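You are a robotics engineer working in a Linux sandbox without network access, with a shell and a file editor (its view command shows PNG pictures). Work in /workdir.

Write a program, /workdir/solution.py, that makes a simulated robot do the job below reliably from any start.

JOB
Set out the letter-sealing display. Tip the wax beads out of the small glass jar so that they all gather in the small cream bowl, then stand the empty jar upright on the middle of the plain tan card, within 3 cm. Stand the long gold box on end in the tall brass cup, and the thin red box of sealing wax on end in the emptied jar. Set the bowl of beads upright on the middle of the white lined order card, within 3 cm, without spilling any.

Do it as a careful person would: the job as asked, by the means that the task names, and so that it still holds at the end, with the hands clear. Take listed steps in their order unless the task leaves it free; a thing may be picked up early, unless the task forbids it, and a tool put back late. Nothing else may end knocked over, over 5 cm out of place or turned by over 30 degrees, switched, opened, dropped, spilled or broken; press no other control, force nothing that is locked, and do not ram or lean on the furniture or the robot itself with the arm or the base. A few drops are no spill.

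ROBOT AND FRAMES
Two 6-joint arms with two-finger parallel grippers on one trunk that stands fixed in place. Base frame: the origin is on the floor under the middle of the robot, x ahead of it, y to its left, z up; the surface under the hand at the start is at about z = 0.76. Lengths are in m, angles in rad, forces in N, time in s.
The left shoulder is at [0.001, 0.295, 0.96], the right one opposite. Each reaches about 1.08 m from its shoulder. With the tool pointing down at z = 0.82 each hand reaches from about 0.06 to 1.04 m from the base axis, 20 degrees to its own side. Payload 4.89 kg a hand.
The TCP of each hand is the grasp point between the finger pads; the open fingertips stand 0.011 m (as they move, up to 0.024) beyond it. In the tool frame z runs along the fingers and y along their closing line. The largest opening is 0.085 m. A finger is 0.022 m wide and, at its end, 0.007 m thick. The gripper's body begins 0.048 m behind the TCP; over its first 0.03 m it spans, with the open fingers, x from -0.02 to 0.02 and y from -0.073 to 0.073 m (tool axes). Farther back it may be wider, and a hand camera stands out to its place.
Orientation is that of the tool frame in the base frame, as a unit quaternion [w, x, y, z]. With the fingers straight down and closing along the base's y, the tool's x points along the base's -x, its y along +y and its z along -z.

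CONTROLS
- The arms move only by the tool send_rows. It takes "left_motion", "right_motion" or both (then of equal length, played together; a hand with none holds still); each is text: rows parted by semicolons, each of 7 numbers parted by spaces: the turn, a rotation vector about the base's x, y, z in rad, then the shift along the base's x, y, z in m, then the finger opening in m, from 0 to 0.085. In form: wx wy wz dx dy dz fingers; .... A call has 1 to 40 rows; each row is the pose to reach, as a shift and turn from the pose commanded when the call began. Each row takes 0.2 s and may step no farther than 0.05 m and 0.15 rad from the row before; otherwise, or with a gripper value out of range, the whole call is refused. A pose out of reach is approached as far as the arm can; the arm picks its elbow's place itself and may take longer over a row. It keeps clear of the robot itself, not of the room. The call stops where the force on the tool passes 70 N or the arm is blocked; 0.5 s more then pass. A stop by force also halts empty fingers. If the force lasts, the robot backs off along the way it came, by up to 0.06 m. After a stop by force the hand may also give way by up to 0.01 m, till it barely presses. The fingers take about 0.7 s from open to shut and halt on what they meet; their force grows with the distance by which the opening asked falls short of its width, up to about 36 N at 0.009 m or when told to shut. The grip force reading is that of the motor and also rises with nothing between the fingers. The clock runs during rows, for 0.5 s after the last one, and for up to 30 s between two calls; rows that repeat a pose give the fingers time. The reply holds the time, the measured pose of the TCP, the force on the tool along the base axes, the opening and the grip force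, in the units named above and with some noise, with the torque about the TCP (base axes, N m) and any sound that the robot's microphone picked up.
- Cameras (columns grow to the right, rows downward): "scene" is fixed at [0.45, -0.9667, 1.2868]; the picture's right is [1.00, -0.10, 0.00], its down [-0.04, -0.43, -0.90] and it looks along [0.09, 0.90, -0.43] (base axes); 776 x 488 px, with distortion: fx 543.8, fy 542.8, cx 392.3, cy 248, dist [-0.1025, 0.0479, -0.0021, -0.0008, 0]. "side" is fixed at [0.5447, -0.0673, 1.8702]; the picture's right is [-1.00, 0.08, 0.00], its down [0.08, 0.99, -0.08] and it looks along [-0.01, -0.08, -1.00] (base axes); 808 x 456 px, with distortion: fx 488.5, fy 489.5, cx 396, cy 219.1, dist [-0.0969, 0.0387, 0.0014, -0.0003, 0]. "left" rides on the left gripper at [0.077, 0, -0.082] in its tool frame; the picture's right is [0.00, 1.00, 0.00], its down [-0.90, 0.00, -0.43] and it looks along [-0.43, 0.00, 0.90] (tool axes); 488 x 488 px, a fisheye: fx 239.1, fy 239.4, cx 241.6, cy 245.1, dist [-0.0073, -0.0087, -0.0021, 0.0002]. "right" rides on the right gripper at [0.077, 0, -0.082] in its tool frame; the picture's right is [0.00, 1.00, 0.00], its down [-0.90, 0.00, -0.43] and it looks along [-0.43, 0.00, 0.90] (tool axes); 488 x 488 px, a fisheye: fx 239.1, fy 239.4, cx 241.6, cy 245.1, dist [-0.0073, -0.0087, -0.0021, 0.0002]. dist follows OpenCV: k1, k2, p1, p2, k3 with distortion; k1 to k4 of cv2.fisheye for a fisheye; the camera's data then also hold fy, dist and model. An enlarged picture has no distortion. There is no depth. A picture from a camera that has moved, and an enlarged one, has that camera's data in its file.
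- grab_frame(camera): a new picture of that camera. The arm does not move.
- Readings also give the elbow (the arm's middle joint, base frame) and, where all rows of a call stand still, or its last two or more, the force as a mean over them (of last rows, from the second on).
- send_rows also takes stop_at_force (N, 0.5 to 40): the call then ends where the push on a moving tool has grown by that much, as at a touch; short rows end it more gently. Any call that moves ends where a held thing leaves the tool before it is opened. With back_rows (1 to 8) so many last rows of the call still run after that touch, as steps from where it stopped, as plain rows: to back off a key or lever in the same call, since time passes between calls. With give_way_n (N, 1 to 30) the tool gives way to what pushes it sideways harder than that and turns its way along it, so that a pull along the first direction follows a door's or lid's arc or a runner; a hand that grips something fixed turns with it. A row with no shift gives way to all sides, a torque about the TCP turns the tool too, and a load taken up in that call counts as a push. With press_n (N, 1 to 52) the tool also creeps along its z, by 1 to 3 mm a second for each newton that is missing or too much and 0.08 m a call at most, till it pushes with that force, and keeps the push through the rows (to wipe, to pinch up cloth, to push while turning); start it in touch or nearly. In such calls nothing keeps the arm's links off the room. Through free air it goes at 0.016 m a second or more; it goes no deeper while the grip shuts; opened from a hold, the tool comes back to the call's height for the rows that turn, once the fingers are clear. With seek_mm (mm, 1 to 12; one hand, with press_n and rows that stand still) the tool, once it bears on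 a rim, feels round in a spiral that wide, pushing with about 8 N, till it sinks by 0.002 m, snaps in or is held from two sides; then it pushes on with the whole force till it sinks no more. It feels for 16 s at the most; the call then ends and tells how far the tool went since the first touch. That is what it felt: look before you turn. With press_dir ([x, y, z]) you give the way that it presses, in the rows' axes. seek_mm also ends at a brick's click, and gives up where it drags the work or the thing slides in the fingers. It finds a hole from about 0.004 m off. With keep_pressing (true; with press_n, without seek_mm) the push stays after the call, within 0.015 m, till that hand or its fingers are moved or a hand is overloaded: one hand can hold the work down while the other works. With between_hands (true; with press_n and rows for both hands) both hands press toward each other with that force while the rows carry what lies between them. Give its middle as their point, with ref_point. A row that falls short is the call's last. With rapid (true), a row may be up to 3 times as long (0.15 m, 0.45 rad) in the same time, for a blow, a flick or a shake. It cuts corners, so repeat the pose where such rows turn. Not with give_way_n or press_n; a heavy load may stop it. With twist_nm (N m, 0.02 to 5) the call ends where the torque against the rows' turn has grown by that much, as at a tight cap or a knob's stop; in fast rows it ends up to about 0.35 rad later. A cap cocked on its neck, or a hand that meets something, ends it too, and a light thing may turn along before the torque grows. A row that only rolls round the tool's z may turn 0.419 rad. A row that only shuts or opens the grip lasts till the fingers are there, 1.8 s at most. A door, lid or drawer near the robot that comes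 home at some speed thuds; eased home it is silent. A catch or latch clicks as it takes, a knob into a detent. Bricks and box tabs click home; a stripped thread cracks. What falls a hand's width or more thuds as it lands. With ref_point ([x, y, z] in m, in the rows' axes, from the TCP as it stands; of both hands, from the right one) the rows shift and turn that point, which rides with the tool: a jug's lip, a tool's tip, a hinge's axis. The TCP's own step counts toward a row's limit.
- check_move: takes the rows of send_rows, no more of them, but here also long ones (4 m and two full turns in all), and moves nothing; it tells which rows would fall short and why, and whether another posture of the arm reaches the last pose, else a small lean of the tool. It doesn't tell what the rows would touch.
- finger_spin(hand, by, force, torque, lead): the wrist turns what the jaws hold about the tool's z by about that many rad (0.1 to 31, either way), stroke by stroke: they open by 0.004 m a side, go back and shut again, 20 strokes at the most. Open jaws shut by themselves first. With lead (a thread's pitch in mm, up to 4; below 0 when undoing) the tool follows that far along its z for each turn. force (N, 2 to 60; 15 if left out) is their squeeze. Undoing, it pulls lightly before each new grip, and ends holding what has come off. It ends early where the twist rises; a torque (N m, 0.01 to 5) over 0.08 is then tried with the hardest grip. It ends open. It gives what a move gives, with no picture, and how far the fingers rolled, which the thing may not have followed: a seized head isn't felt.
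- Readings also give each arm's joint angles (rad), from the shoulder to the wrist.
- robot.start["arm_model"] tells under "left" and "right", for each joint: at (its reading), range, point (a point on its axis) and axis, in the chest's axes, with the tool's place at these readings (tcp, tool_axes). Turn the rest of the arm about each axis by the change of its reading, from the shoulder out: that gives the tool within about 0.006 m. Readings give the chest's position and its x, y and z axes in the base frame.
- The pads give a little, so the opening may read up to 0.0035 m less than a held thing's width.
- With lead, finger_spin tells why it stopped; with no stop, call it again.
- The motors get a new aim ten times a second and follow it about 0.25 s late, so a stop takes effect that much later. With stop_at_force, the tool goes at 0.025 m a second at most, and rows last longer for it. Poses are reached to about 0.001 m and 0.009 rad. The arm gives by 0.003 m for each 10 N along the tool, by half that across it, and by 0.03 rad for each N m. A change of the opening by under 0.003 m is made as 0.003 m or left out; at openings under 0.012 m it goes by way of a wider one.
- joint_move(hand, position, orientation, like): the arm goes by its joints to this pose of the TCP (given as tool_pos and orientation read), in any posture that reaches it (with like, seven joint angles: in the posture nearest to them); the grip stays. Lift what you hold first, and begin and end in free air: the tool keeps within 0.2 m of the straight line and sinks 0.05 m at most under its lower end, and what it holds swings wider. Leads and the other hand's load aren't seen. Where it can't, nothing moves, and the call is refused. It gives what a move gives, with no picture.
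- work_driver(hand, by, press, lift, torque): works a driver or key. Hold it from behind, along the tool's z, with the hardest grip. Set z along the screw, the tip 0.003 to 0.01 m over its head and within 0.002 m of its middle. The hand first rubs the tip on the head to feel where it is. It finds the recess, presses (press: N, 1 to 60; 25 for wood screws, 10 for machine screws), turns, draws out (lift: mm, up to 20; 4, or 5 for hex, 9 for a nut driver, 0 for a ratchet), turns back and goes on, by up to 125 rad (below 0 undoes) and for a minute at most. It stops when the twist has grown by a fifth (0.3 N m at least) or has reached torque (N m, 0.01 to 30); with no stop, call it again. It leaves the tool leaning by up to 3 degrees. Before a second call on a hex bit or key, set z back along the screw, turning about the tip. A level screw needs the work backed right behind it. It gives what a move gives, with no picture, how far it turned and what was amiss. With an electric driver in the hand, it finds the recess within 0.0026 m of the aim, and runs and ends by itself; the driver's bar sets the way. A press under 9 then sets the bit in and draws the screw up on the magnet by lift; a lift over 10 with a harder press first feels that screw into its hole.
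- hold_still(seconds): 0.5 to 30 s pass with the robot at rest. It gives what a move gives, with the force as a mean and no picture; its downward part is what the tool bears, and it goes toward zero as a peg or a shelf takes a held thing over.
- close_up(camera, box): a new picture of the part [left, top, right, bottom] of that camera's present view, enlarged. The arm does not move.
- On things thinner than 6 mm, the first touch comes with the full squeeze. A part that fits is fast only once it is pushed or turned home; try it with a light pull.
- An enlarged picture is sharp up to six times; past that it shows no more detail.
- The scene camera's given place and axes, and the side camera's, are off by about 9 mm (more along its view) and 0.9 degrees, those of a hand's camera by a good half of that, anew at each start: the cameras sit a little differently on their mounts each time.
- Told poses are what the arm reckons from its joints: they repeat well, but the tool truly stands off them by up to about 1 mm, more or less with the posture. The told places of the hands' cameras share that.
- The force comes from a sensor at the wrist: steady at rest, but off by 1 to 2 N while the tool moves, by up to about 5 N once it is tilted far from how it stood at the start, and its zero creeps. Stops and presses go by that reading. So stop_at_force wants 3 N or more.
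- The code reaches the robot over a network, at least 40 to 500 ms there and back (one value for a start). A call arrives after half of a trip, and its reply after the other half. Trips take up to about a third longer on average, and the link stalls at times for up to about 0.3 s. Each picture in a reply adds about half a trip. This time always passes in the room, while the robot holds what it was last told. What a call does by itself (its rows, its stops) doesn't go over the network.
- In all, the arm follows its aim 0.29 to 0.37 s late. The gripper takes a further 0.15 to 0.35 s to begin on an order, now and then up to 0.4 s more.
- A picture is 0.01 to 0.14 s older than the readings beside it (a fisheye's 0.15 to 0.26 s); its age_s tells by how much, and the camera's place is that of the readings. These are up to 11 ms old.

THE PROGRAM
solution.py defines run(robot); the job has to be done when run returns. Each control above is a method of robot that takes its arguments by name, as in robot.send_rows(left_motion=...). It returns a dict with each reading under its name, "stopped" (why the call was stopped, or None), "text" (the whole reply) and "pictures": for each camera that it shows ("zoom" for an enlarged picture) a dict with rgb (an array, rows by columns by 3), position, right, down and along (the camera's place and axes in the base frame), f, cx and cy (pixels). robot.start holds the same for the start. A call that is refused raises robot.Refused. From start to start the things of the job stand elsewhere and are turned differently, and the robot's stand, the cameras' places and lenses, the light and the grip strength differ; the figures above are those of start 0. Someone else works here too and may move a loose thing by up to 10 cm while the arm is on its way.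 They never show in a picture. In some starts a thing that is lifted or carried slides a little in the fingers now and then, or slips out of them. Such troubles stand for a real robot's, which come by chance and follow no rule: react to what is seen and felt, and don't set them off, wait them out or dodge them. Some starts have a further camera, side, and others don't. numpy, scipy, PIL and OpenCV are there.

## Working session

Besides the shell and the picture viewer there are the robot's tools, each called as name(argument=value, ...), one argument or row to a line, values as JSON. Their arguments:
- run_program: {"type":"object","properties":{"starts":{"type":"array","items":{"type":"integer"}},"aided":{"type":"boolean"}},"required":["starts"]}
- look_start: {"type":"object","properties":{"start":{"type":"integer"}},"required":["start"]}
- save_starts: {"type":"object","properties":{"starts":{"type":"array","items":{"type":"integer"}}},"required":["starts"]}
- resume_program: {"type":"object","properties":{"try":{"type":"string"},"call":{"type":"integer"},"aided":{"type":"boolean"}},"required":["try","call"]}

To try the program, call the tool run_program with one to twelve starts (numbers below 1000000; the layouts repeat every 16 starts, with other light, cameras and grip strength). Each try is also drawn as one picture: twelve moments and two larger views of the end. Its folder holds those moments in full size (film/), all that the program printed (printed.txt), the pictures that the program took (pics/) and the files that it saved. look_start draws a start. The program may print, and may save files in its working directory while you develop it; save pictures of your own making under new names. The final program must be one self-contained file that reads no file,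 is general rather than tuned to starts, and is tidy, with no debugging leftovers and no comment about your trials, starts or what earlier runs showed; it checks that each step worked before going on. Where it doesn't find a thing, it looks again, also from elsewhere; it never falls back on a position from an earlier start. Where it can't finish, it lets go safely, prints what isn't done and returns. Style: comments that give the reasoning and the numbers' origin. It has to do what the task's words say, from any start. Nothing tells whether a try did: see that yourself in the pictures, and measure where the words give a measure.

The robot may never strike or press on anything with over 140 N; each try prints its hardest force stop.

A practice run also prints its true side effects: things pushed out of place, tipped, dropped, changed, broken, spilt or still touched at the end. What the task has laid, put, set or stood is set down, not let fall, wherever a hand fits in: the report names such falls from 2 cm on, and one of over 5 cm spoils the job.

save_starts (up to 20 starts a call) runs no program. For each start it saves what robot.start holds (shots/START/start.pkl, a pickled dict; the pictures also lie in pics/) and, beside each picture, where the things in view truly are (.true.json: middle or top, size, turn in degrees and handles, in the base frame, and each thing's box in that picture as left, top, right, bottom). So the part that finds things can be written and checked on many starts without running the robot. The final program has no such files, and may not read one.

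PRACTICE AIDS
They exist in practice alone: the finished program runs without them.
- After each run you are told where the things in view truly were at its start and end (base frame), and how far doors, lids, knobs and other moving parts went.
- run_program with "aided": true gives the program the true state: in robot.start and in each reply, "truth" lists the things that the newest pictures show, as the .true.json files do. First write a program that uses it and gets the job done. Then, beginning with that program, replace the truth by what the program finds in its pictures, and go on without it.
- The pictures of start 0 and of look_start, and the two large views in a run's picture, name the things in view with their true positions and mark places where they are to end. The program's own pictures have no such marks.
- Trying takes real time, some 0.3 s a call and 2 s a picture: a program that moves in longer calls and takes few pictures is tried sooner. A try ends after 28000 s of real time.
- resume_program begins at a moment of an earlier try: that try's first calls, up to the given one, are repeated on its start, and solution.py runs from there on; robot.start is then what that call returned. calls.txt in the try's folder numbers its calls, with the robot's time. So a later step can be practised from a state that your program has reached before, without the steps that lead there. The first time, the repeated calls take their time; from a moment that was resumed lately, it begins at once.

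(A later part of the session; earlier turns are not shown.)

```bash
cd /workdir && cat dev/p3_find.py
```

```text
# ---------------------------------------------------------------- finding things

class Kind:
    """What a thing looks like from above: the outline of its top, that top's height and its colour.

    size is (radius,) for a rim or (length, width) for a flat top. A thin rim shows as a bright line,
    any other outline as the edge of a bright or a dark patch. tint holds the least red level and the ranges
    of green/red and of blue/green, wide enough for the cameras' casts.
    """

    def __init__(self, name, size, height, tint, edge="bright", inked=False, border=0.0):
        self.name, self.size, self.height, self.tint = name, size, height, tint
        self.inked, self.border = inked, border
        self.thin, self.sign = edge == "line", -1 if edge == "dark" else 1
        self.round, self.solid = len(size) == 1, height > 0.005
        if self.round:
            self.normals = np.array([level(a) for a in np.linspace(0, 2 * np.pi, 96, endpoint=False)])
            self.outline = size[0] * self.normals
            self.sides = np.arange(96) // 24
        else:
            rows = []
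            for side in range(4):
                out, along = level(side * np.pi / 2), level((side + 1) * np.pi / 2)
                half = size[1 - side % 2] / 2 - 0.002
                rows += [(*(out * size[side % 2] / 2 + along * s), *out, side)
                         for s in np.linspace(-half, half, int(8 + 2 * half / 0.005))]
            self.outline, self.normals, self.sides = np.split(np.array(rows), [3, 6], axis=1)
            self.sides = self.sides.ravel()
        # A vessel's colour is read near its rim, clear of what it may hold.
        scales = (0.78, 0.84, 0.9) if self.round else (0.15, 0.3, 0.45, 0.6, 0.72)
        self.inside = np.array([self.outline * scale for scale in scales])


def tinted(rgb, tint):
    """0 to 1: how well each colour suits a tint."""
    least, green, blue = tint
    r, g, b = (rgb[..., k] + 1 for k in range(3))
    within = lambda x, span: np.clip(1 - np.maximum(span[0] - x, x - span[1]) / 0.07, 0, 1)
    return np.clip((r - 0.7 * least) / (0.3 * least), 0, 1) * within(g / r, green) * within(b / g, blue)


JAR = Kind("glass jar", (0.0305,), 0.085, (1, (0.0, 1.1), (0.6, 1.15)), edge="line")
# Through the mouth of the empty jar, its foot shows as a second ring.
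EMPTY_JAR = Kind(JAR.name, JAR.size, JAR.height, JAR.tint, edge="line")
EMPTY_JAR.outline = np.vstack([JAR.outline, 0.0295 * JAR.normals - 0.083 * UP])
EMPTY_JAR.normals = np.vstack([JAR.normals, JAR.normals])
BOWL = Kind("cream bowl", (0.0555,), 0.049, (120, (0.76, 1.02), (0.68, 0.98)))
CUP = Kind("brass cup", (0.0426,), 0.099, (25, (0.42, 0.68), (0.0, 0.42)), edge="line")
TAN_CARD = Kind("tan card", (0.127, 0.076), 0.001, (150, (0.74, 1.0), (0.64, 0.87)))
ORDER_CARD = Kind("order card", (0.148, 0.105), 0.001, (170, (0.88, 1.1), (0.9, 1.08)), inked=True)
# A box may lie on either of its long faces.
GOLD_BOX = [Kind("gold box", (0.1, width), height, (110, (0.67, 0.88), (0.42, 0.63)))
            for width, height in ((0.038, 0.031), (0.031, 0.038))]
RED_BOX = [Kind("red box", (0.108, 0.014), 0.046, (70, (0.2, 0.5), (0.55, 1.05)), border=0.0019),
           Kind("red box", (0.108, 0.046), 0.014, (50, (0.4, 0.62), (0.55, 1.05)))]
# Their colours once the faces in the shade count too.
ANY_FACE = {"gold box": (35, (0.68, 0.9), (0.25, 0.58)), "red box": (25, (0.15, 0.56), (0.5, 1.15))}
# What shows of a box that stands in its vessel.
ENDS = {"gold box": Kind("gold box", (0.038, 0.031), 0.104, (80, (0.6, 0.88), (0.38, 0.65))),
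        "red box": Kind("red box", (0.046, 0.014), 0.112, (50, (0.3, 0.68), (0.55, 1.05)), edge="dark")}


class Thing:
    """A kind at a pose: `top` is the middle of its outline, `axes` are its length, width and up."""

    def __init__(self, kind, top, axes=np.eye(3)):
        self.kind, self.top, self.axes = kind, np.array(top, float), axes

    def world(self, points):
        return points @ self.axes.T + self.top

    def moved(self, shift, spin=np.zeros(3)):
        return Thing(self.kind, self.top + shift, turn(spin) @ self.axes)

    def swung(self, pivot, spin):
        lever = self.top - pivot
        return self.moved(turn(spin) @ lever - lever, spin)

    def grounded(self):
        """The same thing, let down on the table."""
        middle = self.top - self.kind.height / 2 * self.axes[:, 2]
        yaw = np.arctan2(-self.axes[0, 1], self.axes[1, 1])
        return Thing(self.kind, [*middle[:2], TABLE + self.kind.height], turn(yaw * UP))

    def carried(self, p, R):
        """From the tool frame to the base frame, with the tool at (p, R)."""
        return Thing(self.kind, R @ self.top + p, R @ self.axes)

    def in_hand(self, p, R):
        return self.carried(-R.T @ p, R.T)

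    def apart(self, other):
        """The most that a point of the outline lies off the other one's, whichever way round."""
        gaps = norm(self.world(self.kind.outline)[:, None] - other.world(other.kind.outline), axis=-1)
        ends = abs(self.axes[:, 0] @ other.axes[:, 1]) * self.kind.size[0] / 2
        coarse = gaps.min(1).max() - 0.003
        return max(norm(self.top - other.top), coarse, 0 if self.kind.round else ends)

    def tool_pose(self, load):
        """Where the tool has to be for its load to lie here."""
        R = self.axes @ load.axes.T
        return self.top - R @ load.top, R

    def balls(self, spacing=0.008, radius=0.003):
        """Balls on its outside, at most `spacing` apart."""
        kind = self.kind
        span = lambda size: np.linspace(-size / 2, size / 2, int(size / spacing) + 2)
        depths = span(kind.height) + kind.height / 2
        if kind.round:
            ring = kind.outline[::max(1, int(spacing * 15 / kind.size[0]))]
            # The bowl is close to a half ball, the other vessels are cylinders.
            scales = np.sqrt(1 - (depths / 0.056) ** 2) if kind is BOWL else np.ones(len(depths))
            points = np.vstack([ring * scale - depth * UP for depth, scale in zip(depths, scales)])
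        else:
            points = np.stack(np.meshgrid(span(kind.size[0]), span(kind.size[1]), -depths), -1).reshape(-1, 3)
        return np.column_stack([self.world(points), np.full(len(points), radius)])

    def beside(self, points):
        """How far points lie outside its outline, seen along its up axis."""
        own = abs((points - self.top) @ self.axes)
        if self.kind.round:
            return np.hypot(own[..., 0], own[..., 1]) - self.kind.size[0]
        return outside(own[..., 0] - self.kind.size[0] / 2, own[..., 1] - self.kind.size[1] / 2)

    def gap(self, points):
        half = self.kind.height / 2
        return outside(self.beside(points), abs((points - self.top) @ self.axes[:, 2] + half) - half)


def brightness(rgb):
    """Red and green tell all these things from the table; the root evens out bright and dim light."""
    return np.sqrt(0.6 * rgb[..., 0] + 0.4 * rgb[..., 1] + 4)


def edge_fields(kind, grey):
    """Unit-size edge directions, and the weights with which an outline of given normals reads them."""
    grey = cv2.GaussianBlur(grey, (0, 0), 0.8)
    slope = lambda image, axis: np.gradient(image, axis=axis)
    gx, gy = slope(grey, 0), slope(grey, 1)
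    if kind.thin:
        fields = -np.dstack([slope(gx, 0), np.sqrt(2, dtype=np.float32) * slope(gx, 1), slope(gy, 1)])
        return fields / np.sqrt((fields ** 2).sum(2, keepdims=True) + 0.1 ** 2)
    fields = -kind.sign * np.dstack([gx, gy])
    return fields / np.sqrt((fields ** 2).sum(2, keepdims=True) + 0.3 ** 2)


def candidates(kind, views, grid, count):
    """The places where a kind's outline and colour best match the views, all redrawn at its height."""
    z = TABLE + kind.height
    total, weight = 0, 0
    for view in views:
        rgb, free = view.plan(grid, z)
        # A view counts less the more it looks from the side, where a thing's flanks blur its outline.
        share = cv2.erode(free.astype(np.float32), np.ones((5, 5))) / (
            1 + (grid.distance(view.eye) / (0.7 * float(view.eye[2] - z))) ** 4)
        total = total + np.dstack([edge_fields(kind, brightness(rgb)), tinted(rgb, kind.tint)]) * share[..., None]
        weight = weight + share
    layers = cv2.split((total / (weight + 0.03)[..., None]).astype(np.float32))
    reach = int(norm(kind.outline, axis=1).max() / grid.cell) + 2

    def summed(layer, points, values):
        kernel = np.zeros((2 * reach + 1,) * 2, np.float32)
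        np.add.at(kernel, tuple(np.rint(points[:, :2] / grid.cell).astype(int).T + reach), values / len(points))
        return cv2.filter2D(layer, -1, kernel, borderType=cv2.BORDER_CONSTANT)

    best, yaws = np.full(grid.shape, -9.0), np.zeros(grid.shape)
    for yaw in [0.0] if kind.round else rad(np.arange(0, 180, 4)):
        R = turn(yaw * UP)
        nx, ny = (kind.normals @ R.T).T[:2]
        reads = [nx * nx, np.sqrt(2) * nx * ny, ny * ny] if kind.thin else [nx, ny]
        score = sum(summed(layer, kind.outline @ R.T, read) for layer, read in zip(layers, reads))
        score += 0.4 * summed(layers[-1], kind.inside.reshape(-1, 3) @ R.T, 1.0)
        yaws[score > best], best = yaw, np.maximum(score, best)
    found = []
    for _ in range(count):
        cell = np.unravel_index(best.argmax(), grid.shape)
        found.append(Thing(kind, [*grid.xy[cell], z], turn(yaws[cell] * UP)))
        best[grid.distance(grid.xy[cell]) < 0.015] = -9
    return found


def edges(thing, view, reach):
    """Search across the outline for its edge: its pixels and normals, and where it is in view and clear."""
    kind, step = thing.kind, 0.00025
    points, normals = thing.world(kind.outline), kind.normals @ thing.axes.T
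    width = max(norm(thing.top - view.eye) / view.focal[0], 0.0005)
    gap = int(round((max(1.5 * width, 0.002 if kind is CUP else 0.003) if kind.thin else 1.3 * width) / step))
    count = int(reach / step)
    offsets = np.arange(-count - gap, count + gap + 1) * step
    rgb, free = view.colours(points[:, None] + offsets[:, None] * normals[:, None])
    rgb = cv2.GaussianBlur(np.dstack([brightness(rgb), np.sqrt(rgb + 4)]), (0, 0), sigmaX=0.5 * width / step, sigmaY=0.5)
    inner, here, outer = rgb[:, :-2 * gap], rgb[:, gap:-gap], rgb[:, 2 * gap:]
    if kind.thin:
        # Over a glaring card a glass rim only stands out in blue; against white paper the cup's is just a step.
        answer = (here - 0.5 * (inner + outer) - 0.25 * abs(inner - outer))[..., [0, 3]].mean(-1)
        if kind is CUP:
            answer = np.maximum(answer, 0.2 * (outer - inner)[..., 0])
    else:
        # Against glare or white paper the step goes the other way, or is one of colour; it counts for half.
        answer = np.maximum(kind.sign * (inner - outer)[..., 0], 0.5 * abs(inner - outer).max(-1))
    offsets = offsets[gap:-gap]
    pick = (answer * (1 - 0.4 * (offsets / reach) ** 2)).argmax(1)
    peak = answer[np.arange(len(points)), pick]
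    # The middle of the peak, to less than a step.
    near = np.clip(answer - 0.7 * peak[:, None], 1e-9, None) * (abs(offsets - offsets[pick, None]) < 0.0015)
    spots = points + ((near @ offsets) / near.sum(1))[:, None] * normals
    pixels = view.pixel(spots)
    tangent = view.pixel(spots + 0.001 * np.cross(thing.axes[:, 2], normals)) - pixels
    across = tangent[:, ::-1] * [1, -1] / norm(tangent, axis=1, keepdims=True)
    seen = free.all(1)
    return pixels, across, seen, seen & (peak > (0.15 if kind.thin else 0.5))


# A freedom is a shift and a turn, of the size by which a fit may well be off at its start.
ON_TABLE = np.array([(0.004, 0, 0, 0, 0, 0), (0, 0.004, 0, 0, 0, 0), (0, 0, 0, 0, 0, 0.07)])
FAIR, SURE, CERTAIN = 0.62, 0.72, 0.87


def fit(thing, *views, freedoms=ON_TABLE):
    """Pull the outline onto the edges in the views; also tells which points are in view, and which on an edge."""
    kind, x = thing.kind, np.zeros(len(freedoms))
    metres = np.repeat([norm(thing.top - view.eye) / view.focal[0] for view in views], len(kind.outline))
    at = lambda x: thing.moved(*np.split(x @ freedoms, 2))
    drawn = lambda points: np.vstack([view.pixel(points) for view in views])
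    for reach in (0.005, 0.0025, 0.002):
        pixels, across, seen, sharp = map(np.concatenate, zip(*[edges(at(x), view, reach) for view in views]))
        misses = lambda x: ((drawn(at(x).world(kind.outline)) - pixels) * across).sum(1) * metres
        slopes = np.column_stack([misses(x + 0.1 * unit) - misses(x) for unit in np.eye(len(x))]) / 0.1
        for _ in range(5):
            # Edges share their errors with their neighbours, so each counts as good to only 2 mm.
            weights = sharp / (1 + (4 * misses(x) / reach) ** 2) / 0.002 ** 2
            x = x - np.linalg.solve(slopes.T * weights @ slopes + np.eye(len(x)), slopes.T * weights @ misses(x) + x)
    # Bright things bloom by about a pixel; the bowl is hand-made and a millimetre out of round.
    return at(x), seen, sharp & (abs(misses(x)) < 0.0008 + 0.6 * metres + (0.001 if kind is BOWL else 0))


def shares(kind, seen, hit):
    """For each side or quarter of an outline that is in view, how much of it lies on an edge."""
    quarters = [np.resize(kind.sides, len(seen)) == k for k in range(4)]
    return [hit[quarter].sum() / seen[quarter].sum() for quarter in quarters if seen[quarter].sum() >= 4]


def rated(thing, *views, freedoms=ON_TABLE):
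    """A candidate, fitted to the views and scored from 0 to 1.

    The score is the share of the outline that lies on an edge, with extra weight on its worst quarter,
    lowered where the colours in and around it are wrong.
    """
    kind = thing.kind
    thing, seen, hit = fit(thing, *views, freedoms=freedoms)
    colours = lambda points: map(np.concatenate, zip(*[view.colours(thing.world(points)) for view in views]))
    sides, (inside, free) = shares(kind, seen, hit), colours(kind.inside)
    if len(sides) < 3 or free.sum() < 20:
        return 0.0, thing
    score = (0.6 * np.mean(sides) + 0.4 * min(sides)) * (0.6 + 0.1 * len(sides))
    score *= min(1.0, 0.4 + seen.mean()) * (0.2 + 0.8 * min(1.0, tinted(inside, kind.tint)[free].mean() / 0.6))
    if not kind.thin:
        # Where the same colour goes on beyond the outline, this is part of something larger.
        beyond, _ = colours((kind.outline + 0.005 * kind.normals)[None])
        alike = norm(beyond.reshape(-1, 3) / np.median(inside[free], axis=0).clip(20) - 1, axis=1) < 0.35
        score *= 1 - 0.8 * max(0.0, (alike & seen).sum() / seen.sum() - 0.1)
    return score * (inked(thing, views[0]) if kind.inked else 1.0), thing


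def track(thing, view):
    """The thing, if a view bears out that it is still where it was; part of its outline is enough for that."""
    fitted, seen, hit = fit(thing, view)
    #DBG
    track.last = (seen.mean(), hit.sum() / max(seen.sum(), 1), fitted.apart(thing))
    #END
    # The long sides of a box would still fit if it had been moved along them; its ends would not.
    sides = [] if thing.kind.round else shares(thing.kind, seen, hit)
    fits = seen.mean() > 0.3 and hit.sum() > 0.7 * seen.sum() and min(sides, default=1) > 0.4
    return fitted if fits and fitted.apart(thing) < 0.007 else None


def inked(thing, view):
    """1 for a card with rules and writing on it, 0.3 for a blank one."""
    half = np.array(thing.kind.size) / 2 - 0.008
    x, y = np.meshgrid(*[np.arange(-h, h, 0.001) for h in half])
    rgb, free = view.colours(thing.world(np.dstack([x, y, 0 * x])))
    grey = cv2.GaussianBlur(rgb.mean(2), (0, 0), 1.0)
    paper = cv2.morphologyEx(grey, cv2.MORPH_CLOSE, np.ones((11, 11)))
    marks = (grey < 0.95 * paper) & (cv2.erode(free.astype(np.uint8), np.ones((15, 15))) > 0)
    return 0.3 + 0.7 * min(1.0, marks.mean() / 0.01)


def beads(vessel, view):
    """The share of a vessel's floor that red beads cover; one bead is about 2 % of the jar's."""
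    x, y = np.meshgrid(*[np.arange(-0.026, 0.0265, 0.001)] * 2)
    rgb, free = view.colours(np.dstack([x, y, 0 * x]) + [*vessel.top[:2], TABLE + 0.008])
    return np.mean((rgb[..., 1] < 0.55 * rgb[..., 0])[free & (np.hypot(x, y) < 0.026)].tolist() or 0)


def find(kinds, views, near=None, within=0.15):
    """(score, thing) of the best match, on the whole table or near a place."""
    grid = Grid((0.12, -0.62), (1.16, 0.56), 0.002) if near is None else \
        Grid(near[:2] - within - 0.08, near[:2] + within + 0.08, 0.002)
    found = []
    for kind in kinds:
        for thing in candidates(kind, views, grid, 7):
            found.append((0.0, thing))
            if near is None or norm(thing.top[:2] - near[:2]) < within:
                showing = [v for v in views if v.colours(thing.world(kind.outline)[None])[1].mean() > 0.4]
                showing.sort(key=lambda v: norm(v.eye[:2] - thing.top[:2]))
                found += [rated(thing, view) for view in showing[:3]]
    #DBG
    find.all = sorted(found, key=lambda match: -match[0])
    #END
    return max(found, key=lambda match: match[0])


def fallen(kinds, views, near):
    """(score, thing) for a box that may lie anyhow near a place, on top of other things too.

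    In all the views at once, its silhouette has to part its colour from the rest.
    """
    kind, masks = kinds[0], [copy(view) for view in views]
    for mask in masks:
        mask.rgb = tinted(cv2.GaussianBlur(mask.rgb, (0, 0), 1), ANY_FACE[kind.name])
    # Points along the twelve edges, and for each the two faces that meet there. A border isn't of that colour.
    half, rows = np.append(kind.size, kind.height) / 2 - kind.border / 2, []
    for axis, signs in product(range(3), product((-1, 1), repeat=2)):
        steps = np.linspace(-1, 1, 2 * int(half[axis] / 0.009) + 3)[1::2]
        rows += [(np.insert(np.array(signs, float), axis, step) * half, np.insert(signs, axis, 0)) for step in steps]
    spots, faces = np.swapaxes(rows, 0, 1)

    def worth(middles, turns, margin):
        axes, total, count = turns.as_matrix(), 0, 20
        rings = [(spots + out * faces) @ np.swapaxes(axes, 1, 2) + middles[:, None] for out in (-margin, margin)]
        for mask in masks:
            (inner, _), (outer, free) = (mask.colours(ring) for ring in rings)
            # An edge is part of the silhouette when just one of its two faces is in sight.
            rim = free & ((((mask.eye - middles)[:, None] @ axes) * faces > half).sum(-1) == 1)
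            total, count = total + (rim * (inner - outer)).sum(1), count + rim.sum(1)
        return total / count

    # Many tries start where all views show that colour and climb by ever smaller random steps; the best go on.
    dice = np.random.default_rng(0)
    places = dice.uniform([*near[:2] - 0.2, TABLE], [*near[:2] + 0.2, TABLE + 0.1], (200, 500, 3))
    votes = sum(np.where(free, tint, 0.3) for tint, free in (mask.colours(places) for mask in masks))
    middles = dice.permutation(places.reshape(-1, 3)[np.argsort(-votes, axis=None)[:1500]])[:600]
    turns = Rotation.from_euler("xyz", dice.uniform(-1, 1, (len(middles), 3)) * [np.pi, 0.8, np.pi])
    for keep, size, margin, rounds in ((600, 1, 0.006, 40), (150, 0.5, 0.004, 100), (16, 0.15, 0.002, 200)):
        best = worth(middles, turns, margin)
        order = np.argsort(-best)[:keep]
        middles, turns, best = middles[order], turns[order], best[order]
        for step in np.geomspace(size, size / 4, rounds):
            steps = step * dice.normal(size=(keep, 6)) * (dice.random((keep, 6)) < 0.4)
            tried = middles + 0.015 * steps[:, :3], turns * Rotation.from_rotvec(steps[:, 3:] * [0.7, 0.35, 0.35])
            value = worth(*tried, margin)
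            better = np.nonzero(value > best)[0]
            middles[better], turns[better], best[better] = tried[0][better], tried[1][better], value[better]
    found = []
    for middle, axes in zip(middles, turns.as_matrix()):
        # Of its four long faces, the one that looks up counts as its top. That face's edges give the last
        # millimetres, but the narrower it is, the less they tell of its roll.
        rolls = [axes @ turn(quarter * np.pi / 2 * level(0)) for quarter in range(4)]
        quarter = np.argmax([axes[2, 2] for axes in rolls])
        kind, axes = kinds[quarter % 2], rolls[quarter]
        box = Thing(kind, middle + kind.height / 2 * axes[:, 2], axes)
        freedoms = block_diag(0.004 * np.eye(3), (axes * [40 * kind.size[1] ** 2, 0.07, 0.07]).T)
        found.append(rated(fit(box, *views, freedoms=freedoms)[0], *views, freedoms=freedoms))
    #DBG
    fallen.all = sorted(found, key=lambda match: -match[0])
    #END
    return max(found, key=lambda match: match[0])


# ---------------------------------------------------------------- how a load lies in the fingers

def stripe(box, view, panel):
    """Measure a held box's upper face in a view: on the red box, the panel inside the gold border.

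    The view is redrawn on the plane of `box`, in which the face, about `panel` wide, need no longer lie.
    Returns the places along that plane where the face comes out of the fingers and where it ends, and
    its widths there; None if no such stripe shows.
    """
    length, width = box.kind.size
    cell, half = width / 140, 105
    along, across = np.arange(-length / 2, length / 2 + 0.025, 0.0004), np.arange(-half, half + 1) * cell
    x, y = np.meshgrid(along, across, indexing="ij")
    rgb, free = view.colours(box.world(np.dstack([x, y, 0 * x])))
    first = np.nonzero(~free[:, 25:-25].all(1) & (along < 0.02))[0].max(initial=0) + 1
    along, rows = along[first:], np.arange(len(along) - first)
    gap = max(2, int(round(1.2 * norm(box.top - view.eye) / view.focal[0] / cell)))
    root = cv2.GaussianBlur(np.sqrt(rgb[first:] + 4), (0, 0), sigmaX=gap / 3, sigmaY=1)
    step = norm(np.roll(root, gap, 1) - np.roll(root, -gap, 1), axis=-1)
    # Sheen changes the colour smoothly, so the face's sides are the first sharp steps out from its middle.
    sides = np.array([step[:, half::-1], step[:, half:]])
    crossed = np.maximum.accumulate(np.pad(sides, ((0, 0), (0, 0), (2 * gap + 1, 0))), axis=2)[..., :half + 1]
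    # Creases in the gold box's foil are steps too, but weaker ones than its sides.
    edge = sides / (sides + 1.5) / (1 + (crossed / np.maximum(2.5, 0 if box.kind.border else sides)) ** 2)
    # Try all pairs of straight sides: the face may be from a third farther off to a fifth nearer.
    ends = np.array(list(product(*[np.arange(least, 1.25, 0.012) for least in (0.68, 0.5)])))
    scale = ends[:, :1] + (ends[:, 1:] - ends[:, :1]) * rows / rows[-1]
    signs, foot, best = np.array([-1, 1])[:, None, None], (view.eye - box.top) @ box.axes[:, 1], -np.inf
    for offset in np.linspace(-0.002, 0.002, 11):
        tried = np.rint((scale * panel / 2 + signs * (offset + foot * (1 - scale))) / cell).astype(int).clip(0, half)
        left, right = edge[0, rows, tried[0]], edge[1, rows, tried[1]]
        runs = np.cumsum(left + right + np.minimum(left, right) - 0.7, axis=1)
        if runs.max() > best:
            k = runs.max(1).argmax()
            best, run, columns = runs.max(), runs[k], tried[:, k]
    # It ends where the sides end and the colour down the middle first jumps; a border makes two jumps in 2 mm.
    middle = np.median(root[:, half - 25:half + 26], axis=1)
    jump = np.pad(norm(middle[4:] - middle[:-4], axis=1), 2)
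    passed = np.maximum.accumulate(np.pad(jump, (9, 0)))[:-9]
    last = np.argmax(run + 30 * jump ** 2 / (jump ** 2 + 1) - 30 * passed ** 2 / (passed ** 2 + 16))
    if last < 30 or run[last] < 0.1 * last:
        return None
    last += np.argmax(jump[last - 9:last + 3] > 0.4 * jump[last]) - 9
    last += np.argmax(np.diff(jump[last:], append=0) < 0)
    # The sides to less than a cell, and the straight lines through them.
    window = (columns[..., None] + np.arange(-gap - 1, gap + 2)).clip(0, half)[:, :last - 5]
    peaks = np.take_along_axis(sides[:, :last - 5], window, 2)
    near = np.clip(peaks - 0.6 * peaks.max(2, keepdims=True), 1e-9, None)
    places = (near * window).sum(2) / near.sum(2)
    trust = np.take_along_axis(edge[:, :last - 5], np.rint(places[..., None]).astype(int), 2)[..., 0]
    miss, widths = places - columns[:, :last - 5], 0
    for side in (0, 1):
        for _ in range(4):
            line = np.polyfit(rows[:last - 5], places[side], 1, w=trust[side] / (1 + (miss[side] / 1.5) ** 2) + 1e-6)
            miss[side] = places[side] - np.polyval(line, rows[:last - 5])
        widths = widths + cell * np.polyval(line, [0, last])
    #DBG
    stripe.last = (rgb[first:], last, run[last] / last, [(-places[0] * cell, trust[0]), (places[1] * cell, trust[1])], across)
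    #END
    return along[[0, last]], widths


def from_stripe(box, view, places, widths, panel):
    """Where a box lies that shows as this stripe: each end is as much farther off as it looks too narrow."""
    near, far = (view.eye + (box.world(np.array([place, 0, 0])) - view.eye) * panel / width
                 for place, width in zip(places, widths))
    side = box.axes[:, 1]
    length = far - near - ((far - near) @ side) * side
    length /= norm(length)
    top = far - (box.kind.size[0] - box.kind.size[1] + panel) / 2 * length
    return Thing(box.kind, top - ((top - box.top) @ side) * side, np.column_stack([length, side, cross(length, side)]))


def settled(vessel, view, empty):
    """A held vessel as a view shows it. It can only have slid, most likely down, and turned between the pads."""
    x, y, z = view.tool_axes.T
    freedoms = np.array([(*0.004 * x, 0, 0, 0), (*0.004 * z, 0, 0, 0), (0, 0, 0, *0.04 * y)])
    rings, fits = Thing(EMPTY_JAR, vessel.top, vessel.axes) if empty else vessel, []
    # The rim alone hardly tells a turn; but a full vessel hangs plumb by its weight.
    for drop, angle in product((0, 0.007, 0.014, 0.021), np.linspace(-0.48, 0.48, 13) if empty else [0]):
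        fitted, seen, hit = fit(rings.swung(view.tool_at, angle * y).moved(-drop * UP), view, freedoms=freedoms)
        # Of fits that are about as good, the one with the least change wins.
        change = norm(fitted.top - vessel.top) + 0.1 * norm(fitted.axes[:, 2] - vessel.axes[:, 2])
        fits.append((hit.sum() - 500 * change, hit.sum() > max(30, 0.6 * seen.sum()), fitted))
    _, sure, fitted = max(fits, key=lambda found: found[0])
    return Thing(vessel.kind, fitted.top, fitted.axes) if sure else vessel
```

```bash
cd /workdir && sed -n 296,340p dev/p5_job.py
```

```text
                later = min(each.risk(grip.poses(spun.moved(shift)), hand_balls(grip.opening))
                            for each, grip, spun in product(spaces, usual, spins(box)))
                tight = np.exp(-space.room(body + shift).min() / 0.004) + 2 * np.exp((0.021 - apart) / 0.005)
                options.append((now / 2 + min(later, 20) + tight + 5 * far, shift))
        return cheapest(options)[1]

    def best_rest(self, arm):
        """The best pose for setting the load down again, within 25 mm of where it was taken from.

        A box that has swung down in the fingers can't be laid flat; it is set on its far edge.
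        """
        origin, space, balls = self.things[self.held], self.space(arm), hand_balls(arm.grip.release)
        body, options = origin.balls(0.01, 0)[:, :3], []
        edge = origin.world(np.array([origin.kind.size[0] / 2, 0, -origin.kind.height]))
        for heading, far in [(0, 0), *product(HEADINGS[::3], (0.007, 0.015, 0.025))]:
            shift = far * level(heading)
            tight = 3 * np.exp(-space.room(body + shift).min() / 0.004)
            for tilt in rad([0] if origin.kind.round else [0, 15, 30, 45, 60]):
                p, R = origin.swung(edge, tilt * origin.axes[:, 1]).moved(shift).tool_pose(arm.load)
                risk = space.risk([(p, R), (p + 0.05 * UP, R)], balls)
                options.append((min(risk, 100) + tight + 20 * far + 8 * tilt, (p, R)))
        return cheapest(options)[1]

    # ---- handling

    def take(self, name, grasp):
        """Grasp a thing. It or a neighbour may be moved meanwhile, so look again at each stop on the way in."""
        cost, arm, grip, thing = grasp
        #DBG
        note("grasp", name, cost, arm, grip, thing)
        #END
        if cost == np.inf:
            self.lost.add(name)
            raise Trouble(f"there is no room to take the {name}")
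        self.missed.append((grip.poses(thing)[0][0], grip.opening))
        self.travel(arm, grip.poses(thing)[0])
        arm.fingers(grip.opening)
        for stop, pace in ((1, dict(speed=0.06)), (2, dict(speed=0.02, stop_at_force=4))):
            view = arm.look()
            moved = self.spot(view, name)
            if moved is None or moved > 0.008:
                self.lost.add(name)
                raise Trouble(f"the {name} isn't where it was")
            for other, last in list(self.things.items()):
                near = other not in (name, *self.boxed) and last.kind.solid and norm(last.top - thing.top) < 0.25
```

```bash
cd /workdir && cat dev/p1_arm.py dev/p4_plan.py
```

```text
# ---------------------------------------------------------------- one arm

class Arm:
    """Kinematics, motion and camera of one arm. The left arm is the mirror image of the right one."""

    def __init__(self, robot, side):
        self.robot, self.side = robot, side
        self.mirror = np.array([1.0, 1.0 if side == "right" else -1.0, 1.0])
        model = robot.start["arm_model"][side]
        point, axis = np.array(model["point"]), np.array(model["axis"])
        across = lambda v: norm(v - (v @ axis[1]) * axis[1])
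        self.base = (point[0] + robot.start["chest position"]) * self.mirror
        self.upper, self.fore = across(point[3] - point[1]), across(point[4] - point[3])
        self.offset = abs((point[5] - point[0]) @ axis[1])
        self.wrist = abs((point[6] - point[5]) @ axis[5])
        self.hand = abs((model["tcp"] - point[5]) @ axis[6])
        self.limits = np.delete(np.array(model["range"]), 2, 0)
        self.reply = robot.start
        self.p, self.R = self.measured()
        self.opening = min(OPEN, self.width)
        eye, axes = camera_pose(robot.start["pictures"][side])
        self.camera, self.mount = (self.R.T @ (eye - self.p), self.R.T @ axes), np.zeros(6)
        self.pixels = min(robot.start["pictures"][side]["rgb"].shape[:2])
        self.grip = self.load = None  # how the fingers hold what, the latter as a Thing in the tool frame
        self.trail = []  # the poses passed since the last one in free air

    def read(self, name):
        return np.array(self.reply[f"{self.side}_{name}"])

    @property
    def width(self):
        return float(self.read("width"))

    @property
    def pose(self):
        return self.p, self.R

    def holding(self):
        """Empty fingers go on to the opening asked: 10 mm under the load's width, or shut."""
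        return self.load is not None and self.width > max(self.grip.width - 0.005, 0.002)

    def measured(self):
        return self.read("tool_pos"), Rotation.from_quat(np.roll(self.read("orientation"), -1)).as_matrix()

    def solve(self, p, R):
        """Joint angles (elbow up, wrist as at the start) and the links as balls; None out of reach."""
        x, z = R[:, 0] * self.mirror, R[:, 2] * self.mirror
        w = p * self.mirror - self.hand * z - self.base
        out = np.hypot(w[0], w[1])
        if out < self.offset + 0.02:
            return None
        pan = np.arctan2(w[1], w[0]) - np.arcsin(self.offset / out)
        u, n = level(pan), level(pan + np.pi / 2)
        e = cross(z, n)
        e /= norm(e) + 1e-12
        v = w - self.wrist * e
        bend = ((v @ u) ** 2 + v[2] ** 2 - self.upper ** 2 - self.fore ** 2) / (2 * self.upper * self.fore)
        if abs(bend) > 1:
            return None
        elbow = np.arccos(bend)
        lift = np.arctan2(v @ u, v[2]) - np.arctan2(self.fore * np.sin(elbow), self.upper + self.fore * bend)
        q = np.array([pan, lift, elbow, lift + elbow - np.arctan2(-e[2], e @ u),
                      np.arccos(min(max(z @ n, -1), 1)), np.arctan2(x @ cross(e, z), -x @ e)])
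        joints = np.array([UP, self.offset * n, self.upper * (np.sin(lift) * u + np.cos(lift) * UP), v, w])
        return q, np.column_stack([(LINKS[:, :5] @ joints + self.base) * self.mirror, LINKS[:, 5]])

    def axes_at(self, q):
        """The tool's axes at these joint angles."""
        u, n = level(q[0]), level(q[0] + np.pi / 2)
        pitch = q[1] + q[2] - q[3]
        e = np.cos(pitch) * u - np.sin(pitch) * UP
        z = np.sin(q[4]) * cross(n, e) + np.cos(q[4]) * n
        x = (np.sin(q[5]) * cross(e, z) - np.cos(q[5]) * e) * self.mirror
        z = z * self.mirror
        return np.column_stack([x, cross(z, x), z])

    def slack(self, q):
        """Least angle left before a joint's limit, a stretched elbow or a flat wrist, over rows of angles."""
        return min(np.min(q - self.limits[:, 0]), np.min(self.limits[:, 1] - q), np.min(q[:, 2]) - 0.2,
                   np.pi / 2 - np.max(abs(q[:, 4] - np.pi / 2)) - 0.25)

    def reaches(self, pose):
        solved = self.solve(*pose)
        return solved is not None and self.slack(solved[0][None]) > 0

    def play(self, poses, **options):
        """Send poses as rows; returns why the robot stopped, or None."""
        for first in range(0, len(poses), 40):
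            part = poses[first:first + 40]
            rows = [[*turn_of(R @ self.R.T), *(p - self.p), self.opening] for p, R in part]
            text = ";".join(" ".join(f"{v:.5f}" for v in row) for row in rows)
            try:
                self.reply = self.robot.send_rows(**{self.side + "_motion": text}, **options)
            except self.robot.Refused as refusal:
                return str(refusal)
            p, R = self.measured()
            off = [norm(p - q) / 0.006 + norm(turn_of(R @ S.T)) / 0.04 for q, S in part]
            self.trail.append(self.pose)
            if self.reply["stopped"] or off[-1] > 1.5:
                self.trail += part[:int(np.argmin(off))]
                self.p, self.R = p, R
                return self.reply["stopped"] or "it fell short"
            self.trail += part[:-1]
            self.p, self.R = part[-1]
        return None

    def follow(self, path, speed=0.2, spin=0.6, **options):
        """Follow a fine list of poses at up to `speed` m/s and `spin` rad/s, easing in and out."""
        path = [self.pose] + list(path)
        legs = [max(norm(b[0] - a[0]) / speed, norm(turn_of(b[1] @ a[1].T)) / spin, 1e-6)
                for a, b in zip(path, path[1:])]
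        clock = np.concatenate([[0], np.cumsum(legs)])
        count = int(np.ceil(clock[-1] / 0.2)) + (2 if clock[-1] > 0.3 else 0)
        index = np.arange(count)
        pace = np.minimum(np.minimum(index + 1, count - index), 3).astype(float)
        poses = []
        for t in np.cumsum(pace) / pace.sum() * clock[-1]:
            k = min(np.searchsorted(clock, t) - 1, len(legs) - 1)
            (p0, R0), (p1, R1), s = path[k], path[k + 1], (t - clock[k]) / legs[k]
            poses.append((p0 + s * (p1 - p0), turn(s * turn_of(R1 @ R0.T)) @ R0))
        return self.play(poses, **options)

    def go(self, path, **options):
        """Follow a path on which nothing should be met."""
        stopped = self.follow(path, **options)
        if stopped:
            raise Trouble(f"the {self.side} arm stopped: {stopped}")

    def back_out(self):
        """Return to free air the way the hand came."""
        way_back, self.trail = self.trail[::-1], []
        if way_back:
            self.follow(way_back, speed=0.05, spin=0.3)
        self.trail = []

    def fingers(self, opening):
        self.opening = float(np.clip(opening, 0, OPEN))
        self.play([self.pose] * 2)
        return self.width

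    def look(self):
        """A picture at rest: the arm lags by 0.4 s and a fisheye picture by up to 0.3 s more."""
        self.reply = self.robot.hold_still(seconds=0.5)
        picture = self.robot.grab_frame(camera=self.side)["pictures"][self.side]
        return View(picture, self.camera, self.mount, min(self.width, OPEN))

    def close_up(self, pixels):
        """An enlarged picture of the part of the last view that holds these pixels."""
        box = np.concatenate([pixels.min(0) - 4, pixels.max(0) + 4]).clip(0, self.pixels)
        picture = self.robot.close_up(camera=self.side, box=[int(edge) for edge in box])["pictures"]["zoom"]
        return View(picture, self.camera, self.mount, min(self.width, OPEN))


# The links as balls. A row weighs five vectors (up, the shoulder's side offset, the elbow, and the two
# wrist joints) and ends with a radius: the stand and upper arm (7 rows), the forearm (4), the wrist (3).
LINKS = np.array([(-0.1, 0, 0, 0, 0, 0.075), (0, 0, 0, 0, 0, 0.075)]
                 + [(0, 1, s, 0, 0, 0.068) for s in np.linspace(0, 1, 5)]
                 + [(0, -s, 1 - s, s, 0, 0.05) for s in (0, 0.25, 0.5, 0.75)]
                 + [(0, -1, 0, 1, 0, 0.062), (0, 0, 0, 1, 0, 0.062), (0, 0, 0, 0, 1, 0.062)])


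# ---------------------------------------------------------------- keeping clear

def gaps(balls, others):
    """For each ball, the gap to the nearest of the others."""
    apart = norm(balls[..., :, None, :3] - others[..., None, :, :3], axis=-1)
    return (apart - others[..., None, :, 3]).min(-1) - balls[..., 3]


def parked(arm):
    """Where an arm waits while the other one works: high up, out at its own side."""
    return np.array([0.36, -0.52, 1.15]) * arm.mirror, leaning(0, 0, False)


class Space:
    """What one arm has to keep clear of: the table and what is on it, the wall and the robot itself."""

    def __init__(self, arm, other, relief, things, wall):
        self.arm, self.relief, self.things, self.wall = arm, relief, things, wall
        self.other = np.vstack([other.solve(*parked(other))[1], placed(hand_balls(OPEN)[-9:], *parked(other))])

    def room(self, points):
        """How far points are from the things in the room."""
        x, z = points[..., 0], points[..., 2] - TABLE
        # The plate that carries the arms reaches to x = 0.17 and stands 0.04 m above the table.
        # Tall things along the wall rise out of the relief; until there is one, stay above its reach.
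        found = [outside(x - 0.17, z - 0.04), outside(self.wall - x, 0.24 - z),
                 self.relief.gap(points) if self.relief else z - 0.18]
        return np.min(found + [thing.gap(points) for thing in self.things], axis=0)

    def risk(self, poses, balls, smooth=False):
        """Near 0 for poses with room to spare, about 1 where it gets tight, infinite where it can't be done."""
        solved = []
        for pose in poses:
            solved.append(self.arm.solve(*pose))
            if solved[-1] is None:
                return np.inf
        q, links = (np.array(part) for part in zip(*solved))
        slack = self.arm.slack(q)
        # A jump of a joint means that it would have to pass through its limit.
        if slack < 0 or np.max(abs(np.diff(q, axis=0)), initial=0) > (0.7 if smooth else 2.5):
            return np.inf
        moving = np.concatenate([[placed(balls, *pose) for pose in poses], links[:, 7:]], axis=1)
        radius = moving[0, :, 3]
        gap = np.minimum(self.room(moving[..., :3]), moving[..., 2] - TABLE + 0.002) - radius
        large = radius > 0.01
        hand = large & (np.arange(len(radius)) < len(balls))
        gap[:, large] = np.minimum(gap[:, large], gaps(moving[:, large], self.other) - 0.02)
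        own = min(gaps(moving[:, hand], links[:, :11]).min(), gaps(links[:, -3:], links[:, :6]).min())
        #DBG
        self.last = (slack, gap.min(0), own)
        #END
        # The relief is good to two cells: by that much a finger may seem to overlap it and still fit.
        if gap.min() < -0.005 or gap[:, large].min() < -0.001 or own < 0.008:
            return np.inf
        # Large parts are known less well and want more room: clear plastic hardly shows in the relief.
        return (np.exp(-gap[:, ~large].min() / 0.004) * 2 + np.exp(-gap[:, large].min() / 0.008) * 3
                + np.exp(-gap[:, large].min() / 0.03) + np.exp(-own / 0.015) + 2 * np.exp(-slack / 0.1))

    def detour(self, pose, other):
        """A small cost for how far the joints have to turn between two poses."""
        ends = [self.arm.solve(*end) for end in (pose, other or pose)]
        return 0.1 * norm(ends[0][0] - ends[1][0]) if all(ends) else 0.0

    def route(self, goal):
        """The least roundabout of several arcs to a pose that has room all along.

        An upright load is only turned about the plumb line. Otherwise the wrist turns joint by joint,
        which keeps it inside its limits.
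        """
        (p0, R0), (p1, R1), arm = self.arm.pose, goal, self.arm
        load = arm.load.balls(0.025, 0.002) if arm.load else np.zeros((0, 4))
        balls = np.vstack([hand_balls(arm.opening), load])
        upright = bool(arm.load and arm.load.kind.round)
        if arm.solve(p0, R0) is None or arm.solve(p1, R1) is None:
            raise Trouble(f"the {arm.side} arm doesn't reach that far")
        q0, q1 = arm.solve(p0, R0)[0], arm.solve(p1, R1)[0]
        shares = np.linspace(0, 1, int(8 + norm(p1 - p0) / 0.025 + abs(q1 - q0).max() / 0.25))[1:]
        if upright:
            change = R1 @ R0.T
            yaw = np.arctan2(change[1, 0], change[0, 0])
            rest = turn_of(turn(-yaw * UP) @ change)
            turns = [[turn(s * angle * UP) @ turn(s * rest) @ R0 for s in shares]
                     for angle in (yaw, yaw - np.copysign(2 * np.pi, yaw))]
        else:
            turns = [[arm.axes_at(q0 + s * (q1 - q0)) for s in shares]]
        aside = level(np.arctan2(*(p1 - p0)[1::-1]) + np.pi / 2)
        # A vessel is carried low, so it rather goes round a thing than over it, be that early or late on its way.
        bulges = [(side, peak) for side in (-0.05, 0.05, -0.1, 0.1, -0.16, 0.16, -0.23, 0.23)
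                  for peak in ((0.5, 0.25, 0.75) if upright else (0.5,))]
        arcs = sorted(((10 if upright else 1) * lift + abs(side) + 0.5 * k, lift, side, peak, k)
                      for lift in (0, 0.02, 0.04, 0.07, 0.11, 0.16) for k in range(len(turns))
                      for side, peak in [(0, 0.5)] + bulges)
        ends = self.risk([goal], balls) + min(self.risk([arm.pose], balls), 3)
        best, least = None, np.inf
        for detour, lift, side, peak, k in arcs:
            if detour + ends / 2 > least:
                break
            out = side * np.sin(np.interp(shares, (0, peak, 1), (0, np.pi / 2, np.pi)))
            up = lift * np.interp(shares, (0, 0.25, 0.75, 1), (0, 1, 1, 0))
            places = p0 + np.column_stack([shares, out, up]) @ [p1 - p0, aside, UP]
            path = list(zip(places, turns[k]))
            cost = detour + max(self.risk(path, balls, smooth=True), ends / 2)
            if arm.load and cost < least:
                # A load may sag in the fingers, so it had better have nothing close under it either.
                under = np.array([placed(load, p - (0.012 if upright else 0.025) * UP, R)[:, :3] for p, R in path])
                steps = norm(np.diff(places, axis=0, prepend=[p0]), axis=1)
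                cost += 3 * steps @ np.exp(-self.room(under).min(1).clip(0) / 0.01)
            if cost < least:
                best, least = path, cost
        if best is None:
            raise Trouble(f"the {arm.side} arm has no free way")
        return best


# ---------------------------------------------------------------- ways to hold, pour and set down

HEADINGS = rad(np.arange(0, 360, 12))
FLOOR = 0.004  # thickness of the jar's and the cup's bottom


class Grip:
    """A way to hold a kind of thing, given by the tool's pose in the thing's own frame."""

    def __init__(self, kind, spot, axes, width, opening, way_in, cost=0.0):
        self.load = Thing(kind, np.zeros(3)).in_hand(np.array(spot), axes)
        self.width, self.opening, self.cost = width, opening, cost
        self.release = opening if kind.round else width + 0.005
        self.way_in = np.array(way_in) @ axes  # stops on the way, in the tool frame

    def poses(self, thing):
        p, R = thing.tool_pose(self.load)
        return [(p + R @ stop, R) for stop in self.way_in]

    def way_out(self, p, R):
        """The way from a load that was let go: back as the hand came, but straight up off a box in a vessel."""
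        if self.load.kind.round:
            return [(p + R @ stop, R) for stop in self.way_in[::-1]]
        return [(p + rise * UP, R) for rise in (0, 0.05, 0.11)]


def grips(kind):
    if kind is JAR:
        # From the side, so that the jar can be tipped right over in front of the hand. The TCP stays
        # 5 mm short of the axis and 33 mm under the rim, which leaves the palm 8 mm of room.
        return [Grip(kind, (-0.005, 0, -0.033), leaning(0, rad(lean), True), 0.064, OPEN,
                     [(-0.05, 0, 0.09), (-0.025, 0, 0.05), (0, 0, 0)], cost) for lean, cost in ((60, 0), (52, 0.3))]
    if kind is BOWL:
        # The bowl is wider than the jaws: pinch its wall. That leans out by 13 degrees and is straight
        # for 28 mm under the rim; the tips take 25 mm of it, which is still well above the beads.
        slope = turn(rad(13) * level(np.pi / 2))
        return [Grip(kind, (0.053, 0, -0.001), slope @ leaning(side, 0, False), 0.005, 0.022,
                     [(0.0125, 0, 0.1), (0.0085, 0, 0.0375), (0, 0, 0)]) for side in (np.pi / 2, -np.pi / 2)]
    # A box is taken near one end, so that the fingers stay above the vessel's rim. The fingers lean
    # toward the other end; a quarter turn later they point forward and down, which reaches farthest.
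    return box_grips(kind, (0.002, 0.006, 0.012, 0.022), (22, 29, 36, 43))


def box_grips(kind, insets, leans, spares=(0.0045, 0.008, 0.014), bites=(0.018, 0.023, 0.028)):
    """Grips across a box, by how far from its end they are, the fingers' lean in degrees, the spare
    opening on the way in, and how far the pads' lowest corners reach down the box's sides."""
    length, width = kind.size
    found = []
    for inset, lean, spare, bite in product(insets, rad(leans), spares, {min(b, kind.height - 0.002) for b in bites}):
        over = tip_reach(width) * np.cos(lean) + 0.011 * abs(np.sin(lean)) - bite
        cost = 2 * np.exp(-spare / 2 / 0.004) + 60 * (0.028 - bite) + 1.5 * np.exp(-inset / 0.008)
        found.append(Grip(kind, (inset - length / 2, 0, over), leaning(0, lean, True), width, width + spare,
                          [(0, 0, 0.1), (0, 0, 0.045), (0, 0, 0)], cost))
    return found


def spins(thing):
    """The same thing, turned in all the ways that make no difference to it."""
    if thing.kind.round:
        return [Thing(thing.kind, thing.top, turn(heading * UP)) for heading in HEADINGS]
    return [thing.moved(0, angle * thing.axes[:, 2]) for angle in (0, np.pi)]


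# The pouring lip's way: tilt in degrees, distance short of the bowl's middle, height over its rim.
# The jar's flank passes 5 mm over the near rim, so the beads fall as little as they can.
POUR = np.array([(0, 0.075, 0.06), (25, 0.042, 0.05), (45, 0.024, 0.04), (60, 0.016, 0.029), (75, 0.014, 0.0165),
                 (90, 0.012, 0.006), (105, 0.012, 0.005), (125, 0.012, 0.006)])


def pouring(load, bowl, heading, tilts):
    """Tool poses that tip the jar over the bowl, away from the hand."""
    poses = []
    for tilt in tilts:
        short, over = (np.interp(tilt, POUR[:, 0], POUR[:, k]) for k in (1, 2))
        axes = turn(heading * UP) @ turn(rad(tilt) * level(np.pi / 2))
        lip = bowl.top - short * level(heading) + over * UP
        poses.append(Thing(JAR, lip - 0.032 * axes[:, 0], axes).tool_pose(load))
    return poses


def standing(load, target, heading):
    """The tool pose at which its load stands on a card, or on end in a vessel."""
    kind = load.kind
    if kind.round:
        return Thing(kind, target.top + kind.height * UP, turn(heading * UP)).tool_pose(load)
    axes = turn(heading * UP) @ turn(np.pi / 2 * level(np.pi / 2))
    # The cup has room to stand the box 6 mm toward its far side, which lets the fingers in deeper.
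    middle = target.top + (FLOOR - target.kind.height + kind.size[0] / 2) * UP
    aside = kind.height / 2 - (0.006 if target.kind is CUP else 0)
    return Thing(kind, middle + aside * axes[:, 2], axes).tool_pose(load)


def sinking(load, target, heading, opening):
    """The lowest pose at which the opened hand stays 3 mm off a vessel's wall, and how far the load then hangs."""
    p, R = standing(load, target, heading)
    if load.kind.round:
        return p, R, 0.0
    hand = placed(hand_balls(opening), p, R)
    # The wall lies between 5 mm inside and 1 mm outside the bright line of the rim.
    beside = np.maximum(abs(target.beside(hand[:, :3]) + 0.002) - 0.003, 0)
    over = np.sqrt(np.maximum((hand[:, 3] + 0.003) ** 2 - beside ** 2, 0))
    hang = max(0.0, np.max(np.where(over > 0, target.top[2] + over - hand[:, 2], 0)))
    return p + hang * UP, R, hang
```

```bash
cd /workdir && cat dev/dbg.py dev/inj2.py lv2.py; ls runs | tail -30
```

```text
# DEV ONLY
import pickle, time
np.set_printoptions(precision=4, suppress=True, linewidth=170)
TRUE = {'jar':'wax bead jar','bowl':'small bowl','cup':'brass cup','tan card':'kraft card','order card':'order card','gold box':'gold sticker box','red box':'sealing wax box'}
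KNAME = {'glass jar':'jar','cream bowl':'bowl','brass cup':'cup'}
LOG, TRUTH, STATE = [], {}, {'n': 0, 't': 0}
def middle(t):
    return t.top - t.axes[:, 2] * (t.kind.height - 0.004 if t.kind is CUP else t.kind.height / 2)
def off(t):
    T = TRUTH.get(TRUE[KNAME.get(t.kind.name, t.kind.name)])
    if not T: return ''
    return ' err[%.1f %.1f %.1f] tilt %s' % (*(1000 * (middle(t) - T.get('centre', T.get('top')))), T.get('tilt'))
def ser(t):
    if t is None: return None
    return (t.kind.name, t.kind.size, t.kind.height, t.top, t.axes, 0)
def say(*a):
    open('log.txt', 'a').write('#%d t%.0f ' % (STATE['n'], STATE['t']) + ' '.join(str(x) for x in a) + '\n')
def note(what, *a, score=None, **kw):
    if what in ('found', 'spot', 'held', 'low', 'seek', 'mishap', 'zoom', 'end'):
        name, t = a[:2]
        extra = '' if score is None else ' s%.2f' % score
        if what == 'held':
            extra += '/%.0f d%.1f turn %.1f' % (np.degrees(np.arccos(t.axes[2, 2].clip(-1, 1))), 1000 * norm(middle(t) - middle(a[3])), np.degrees(norm(turn_of(t.axes @ a[3].axes.T))))
        if what == 'zoom': say('zoom', extra, 'panel %.2f' % (1000 * (kw['panel'] or 0)))
        else: say(what, name or t.kind.name, ('NONE' if t is None else '%s' % middle(t) + off(t)) + extra)
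        if len(a) > 2:
            v = a[2]
            LOG.append(dict(what=what, name=name, n=STATE['n'], thing=ser(t), prior=ser(a[3]) if len(a) > 3 else None, truth=dict(TRUTH), score=score, **kw,
                            view={k: (x.astype(np.uint8) if k in ('rgb', 'free') else x) for k, x in v.__dict__.items()}))
    elif what == 'grasp':
        name, cost, arm, grip, thing = a
        if arm is None: return say('grasp', name, 'INF')
        p, R = grip.poses(thing)[-1]
        say('grasp', name, 'cost %.2f' % cost, arm.side, 'head %.0f lean %.0f open %.3f' % (np.degrees(np.arctan2(thing.axes[1, 0], thing.axes[0, 0])), np.degrees(np.arccos(np.clip(-R[2, 2], -1, 1))), grip.opening), p)
    else:
        say(what, *[('%.4f' % x if isinstance(x, float) else x) for x in a])
class Spy:
    def __init__(self, robot): self.r = robot; self.start = robot.start; self.Refused = robot.Refused
    def __getattr__(self, k):
        def call(**kw):
            out = getattr(self.r, k)(**kw)
            STATE['n'] += 1; STATE['t'] = out.get('time', STATE['t'])
            for t in out.get('truth', []): TRUTH[t['name']] = t
            if out.get('stopped'): say('STOP', k, out['stopped'][:75])
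            for line in out.get('text', '').splitlines():
                if 'sound' in line.lower() or 'heard' in line.lower(): say('SOUND', line)
            return out
        return call
_run = run
def run(robot):
    try: _run(Spy(robot))
    finally:
        say('end'); pickle.dump(LOG, open('log.pkl', 'wb'))


# DEV ONLY: made-up slips of the boxes, several a run, to gather pictures of fallen boxes
import os, re, zlib
def inject(robot):
    m = re.search(r'start(\d+)', os.getcwd())
    seed = int(m.group(1)) if m else zlib.crc32(robot.start['pictures']['left']['rgb'].tobytes())
    rng = np.random.default_rng(seed)
    first = ['gold box', 'red box'][seed % 2]
    S = dict(left={'gold box': N * (first == 'gold box'), 'red box': N}, count=0, at=0, job=None)
    fetch, play = Job.fetch, Arm.play
    def fetch2(job, name, target):
        S['job'] = None
        arm = fetch(job, name, target)
        S.update(job=job, count=0, at=int(rng.choice([1, 1, 2]))); return arm
    def play2(arm, poses, **options):
        job = S['job']
        if job and arm.load and S['left'].get(job.held) and not options and norm(poses[-1][0] - arm.p) > 0.015 and len(poses) < 40:
            S['count'] += 1
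            if S['count'] == S['at']:
                k = max(2, int(len(poses) * rng.uniform(0.1, 0.9))); S['left'][job.held] -= 1
                play(arm, poses[:k]); shut = arm.opening
                arm.opening = min(OPEN, arm.grip.width + 0.008); play(arm, [arm.pose] * 3); arm.opening = shut
                say('INJECT slip', job.held, arm.p)
                return 'the held thing left the tool (made up %d)' % rng.integers(1000)
        return play(arm, poses, **options)
    Job.fetch, Arm.play = fetch2, play2
    attempt = Job.attempt
    def attempt2(job, *a):
        out = attempt(job, *a)
        for k in job.mishaps:
            if "to be seen" in k and QUIT: job.mishaps[k] = 9
        return out
    Job.attempt = attempt2
_run2 = run
def run(robot):
    inject(robot); _run2(robot)
from lv import *
# python lv2.py size run:n[:what],... 
size=int(sys.argv[1]); ims=[]; labs=[]; C={}
for a in sys.argv[2:]:
    r,ns,*w=a.split(':'); L=C.setdefault(r,None) or load(r); C[r]=L
    for n in map(int,ns.split(',')):
        e=[e for e in L if e['n']==n and (not w or e['what']==w[0])][0]; ims.append(draw(e,size)); labs.append('%s %d %s'%(r[-7:],n,e['what']))
cv2.imwrite('v/a.png',mont(ims,min(len(ims),1760//size),labs))
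029_start174
029_start175
029_start176
029_start177
029_start178
029_start179
030_start180
030_start181
030_start182
030_start183
030_start184
030_start185
030_start186
030_start187
030_start188
030_start189
030_start190
030_start191
031_start180
031_start181
031_start182
031_start183
031_start184
031_start185
031_start186
031_start187
031_start188
031_start189
031_start190
031_start191
```

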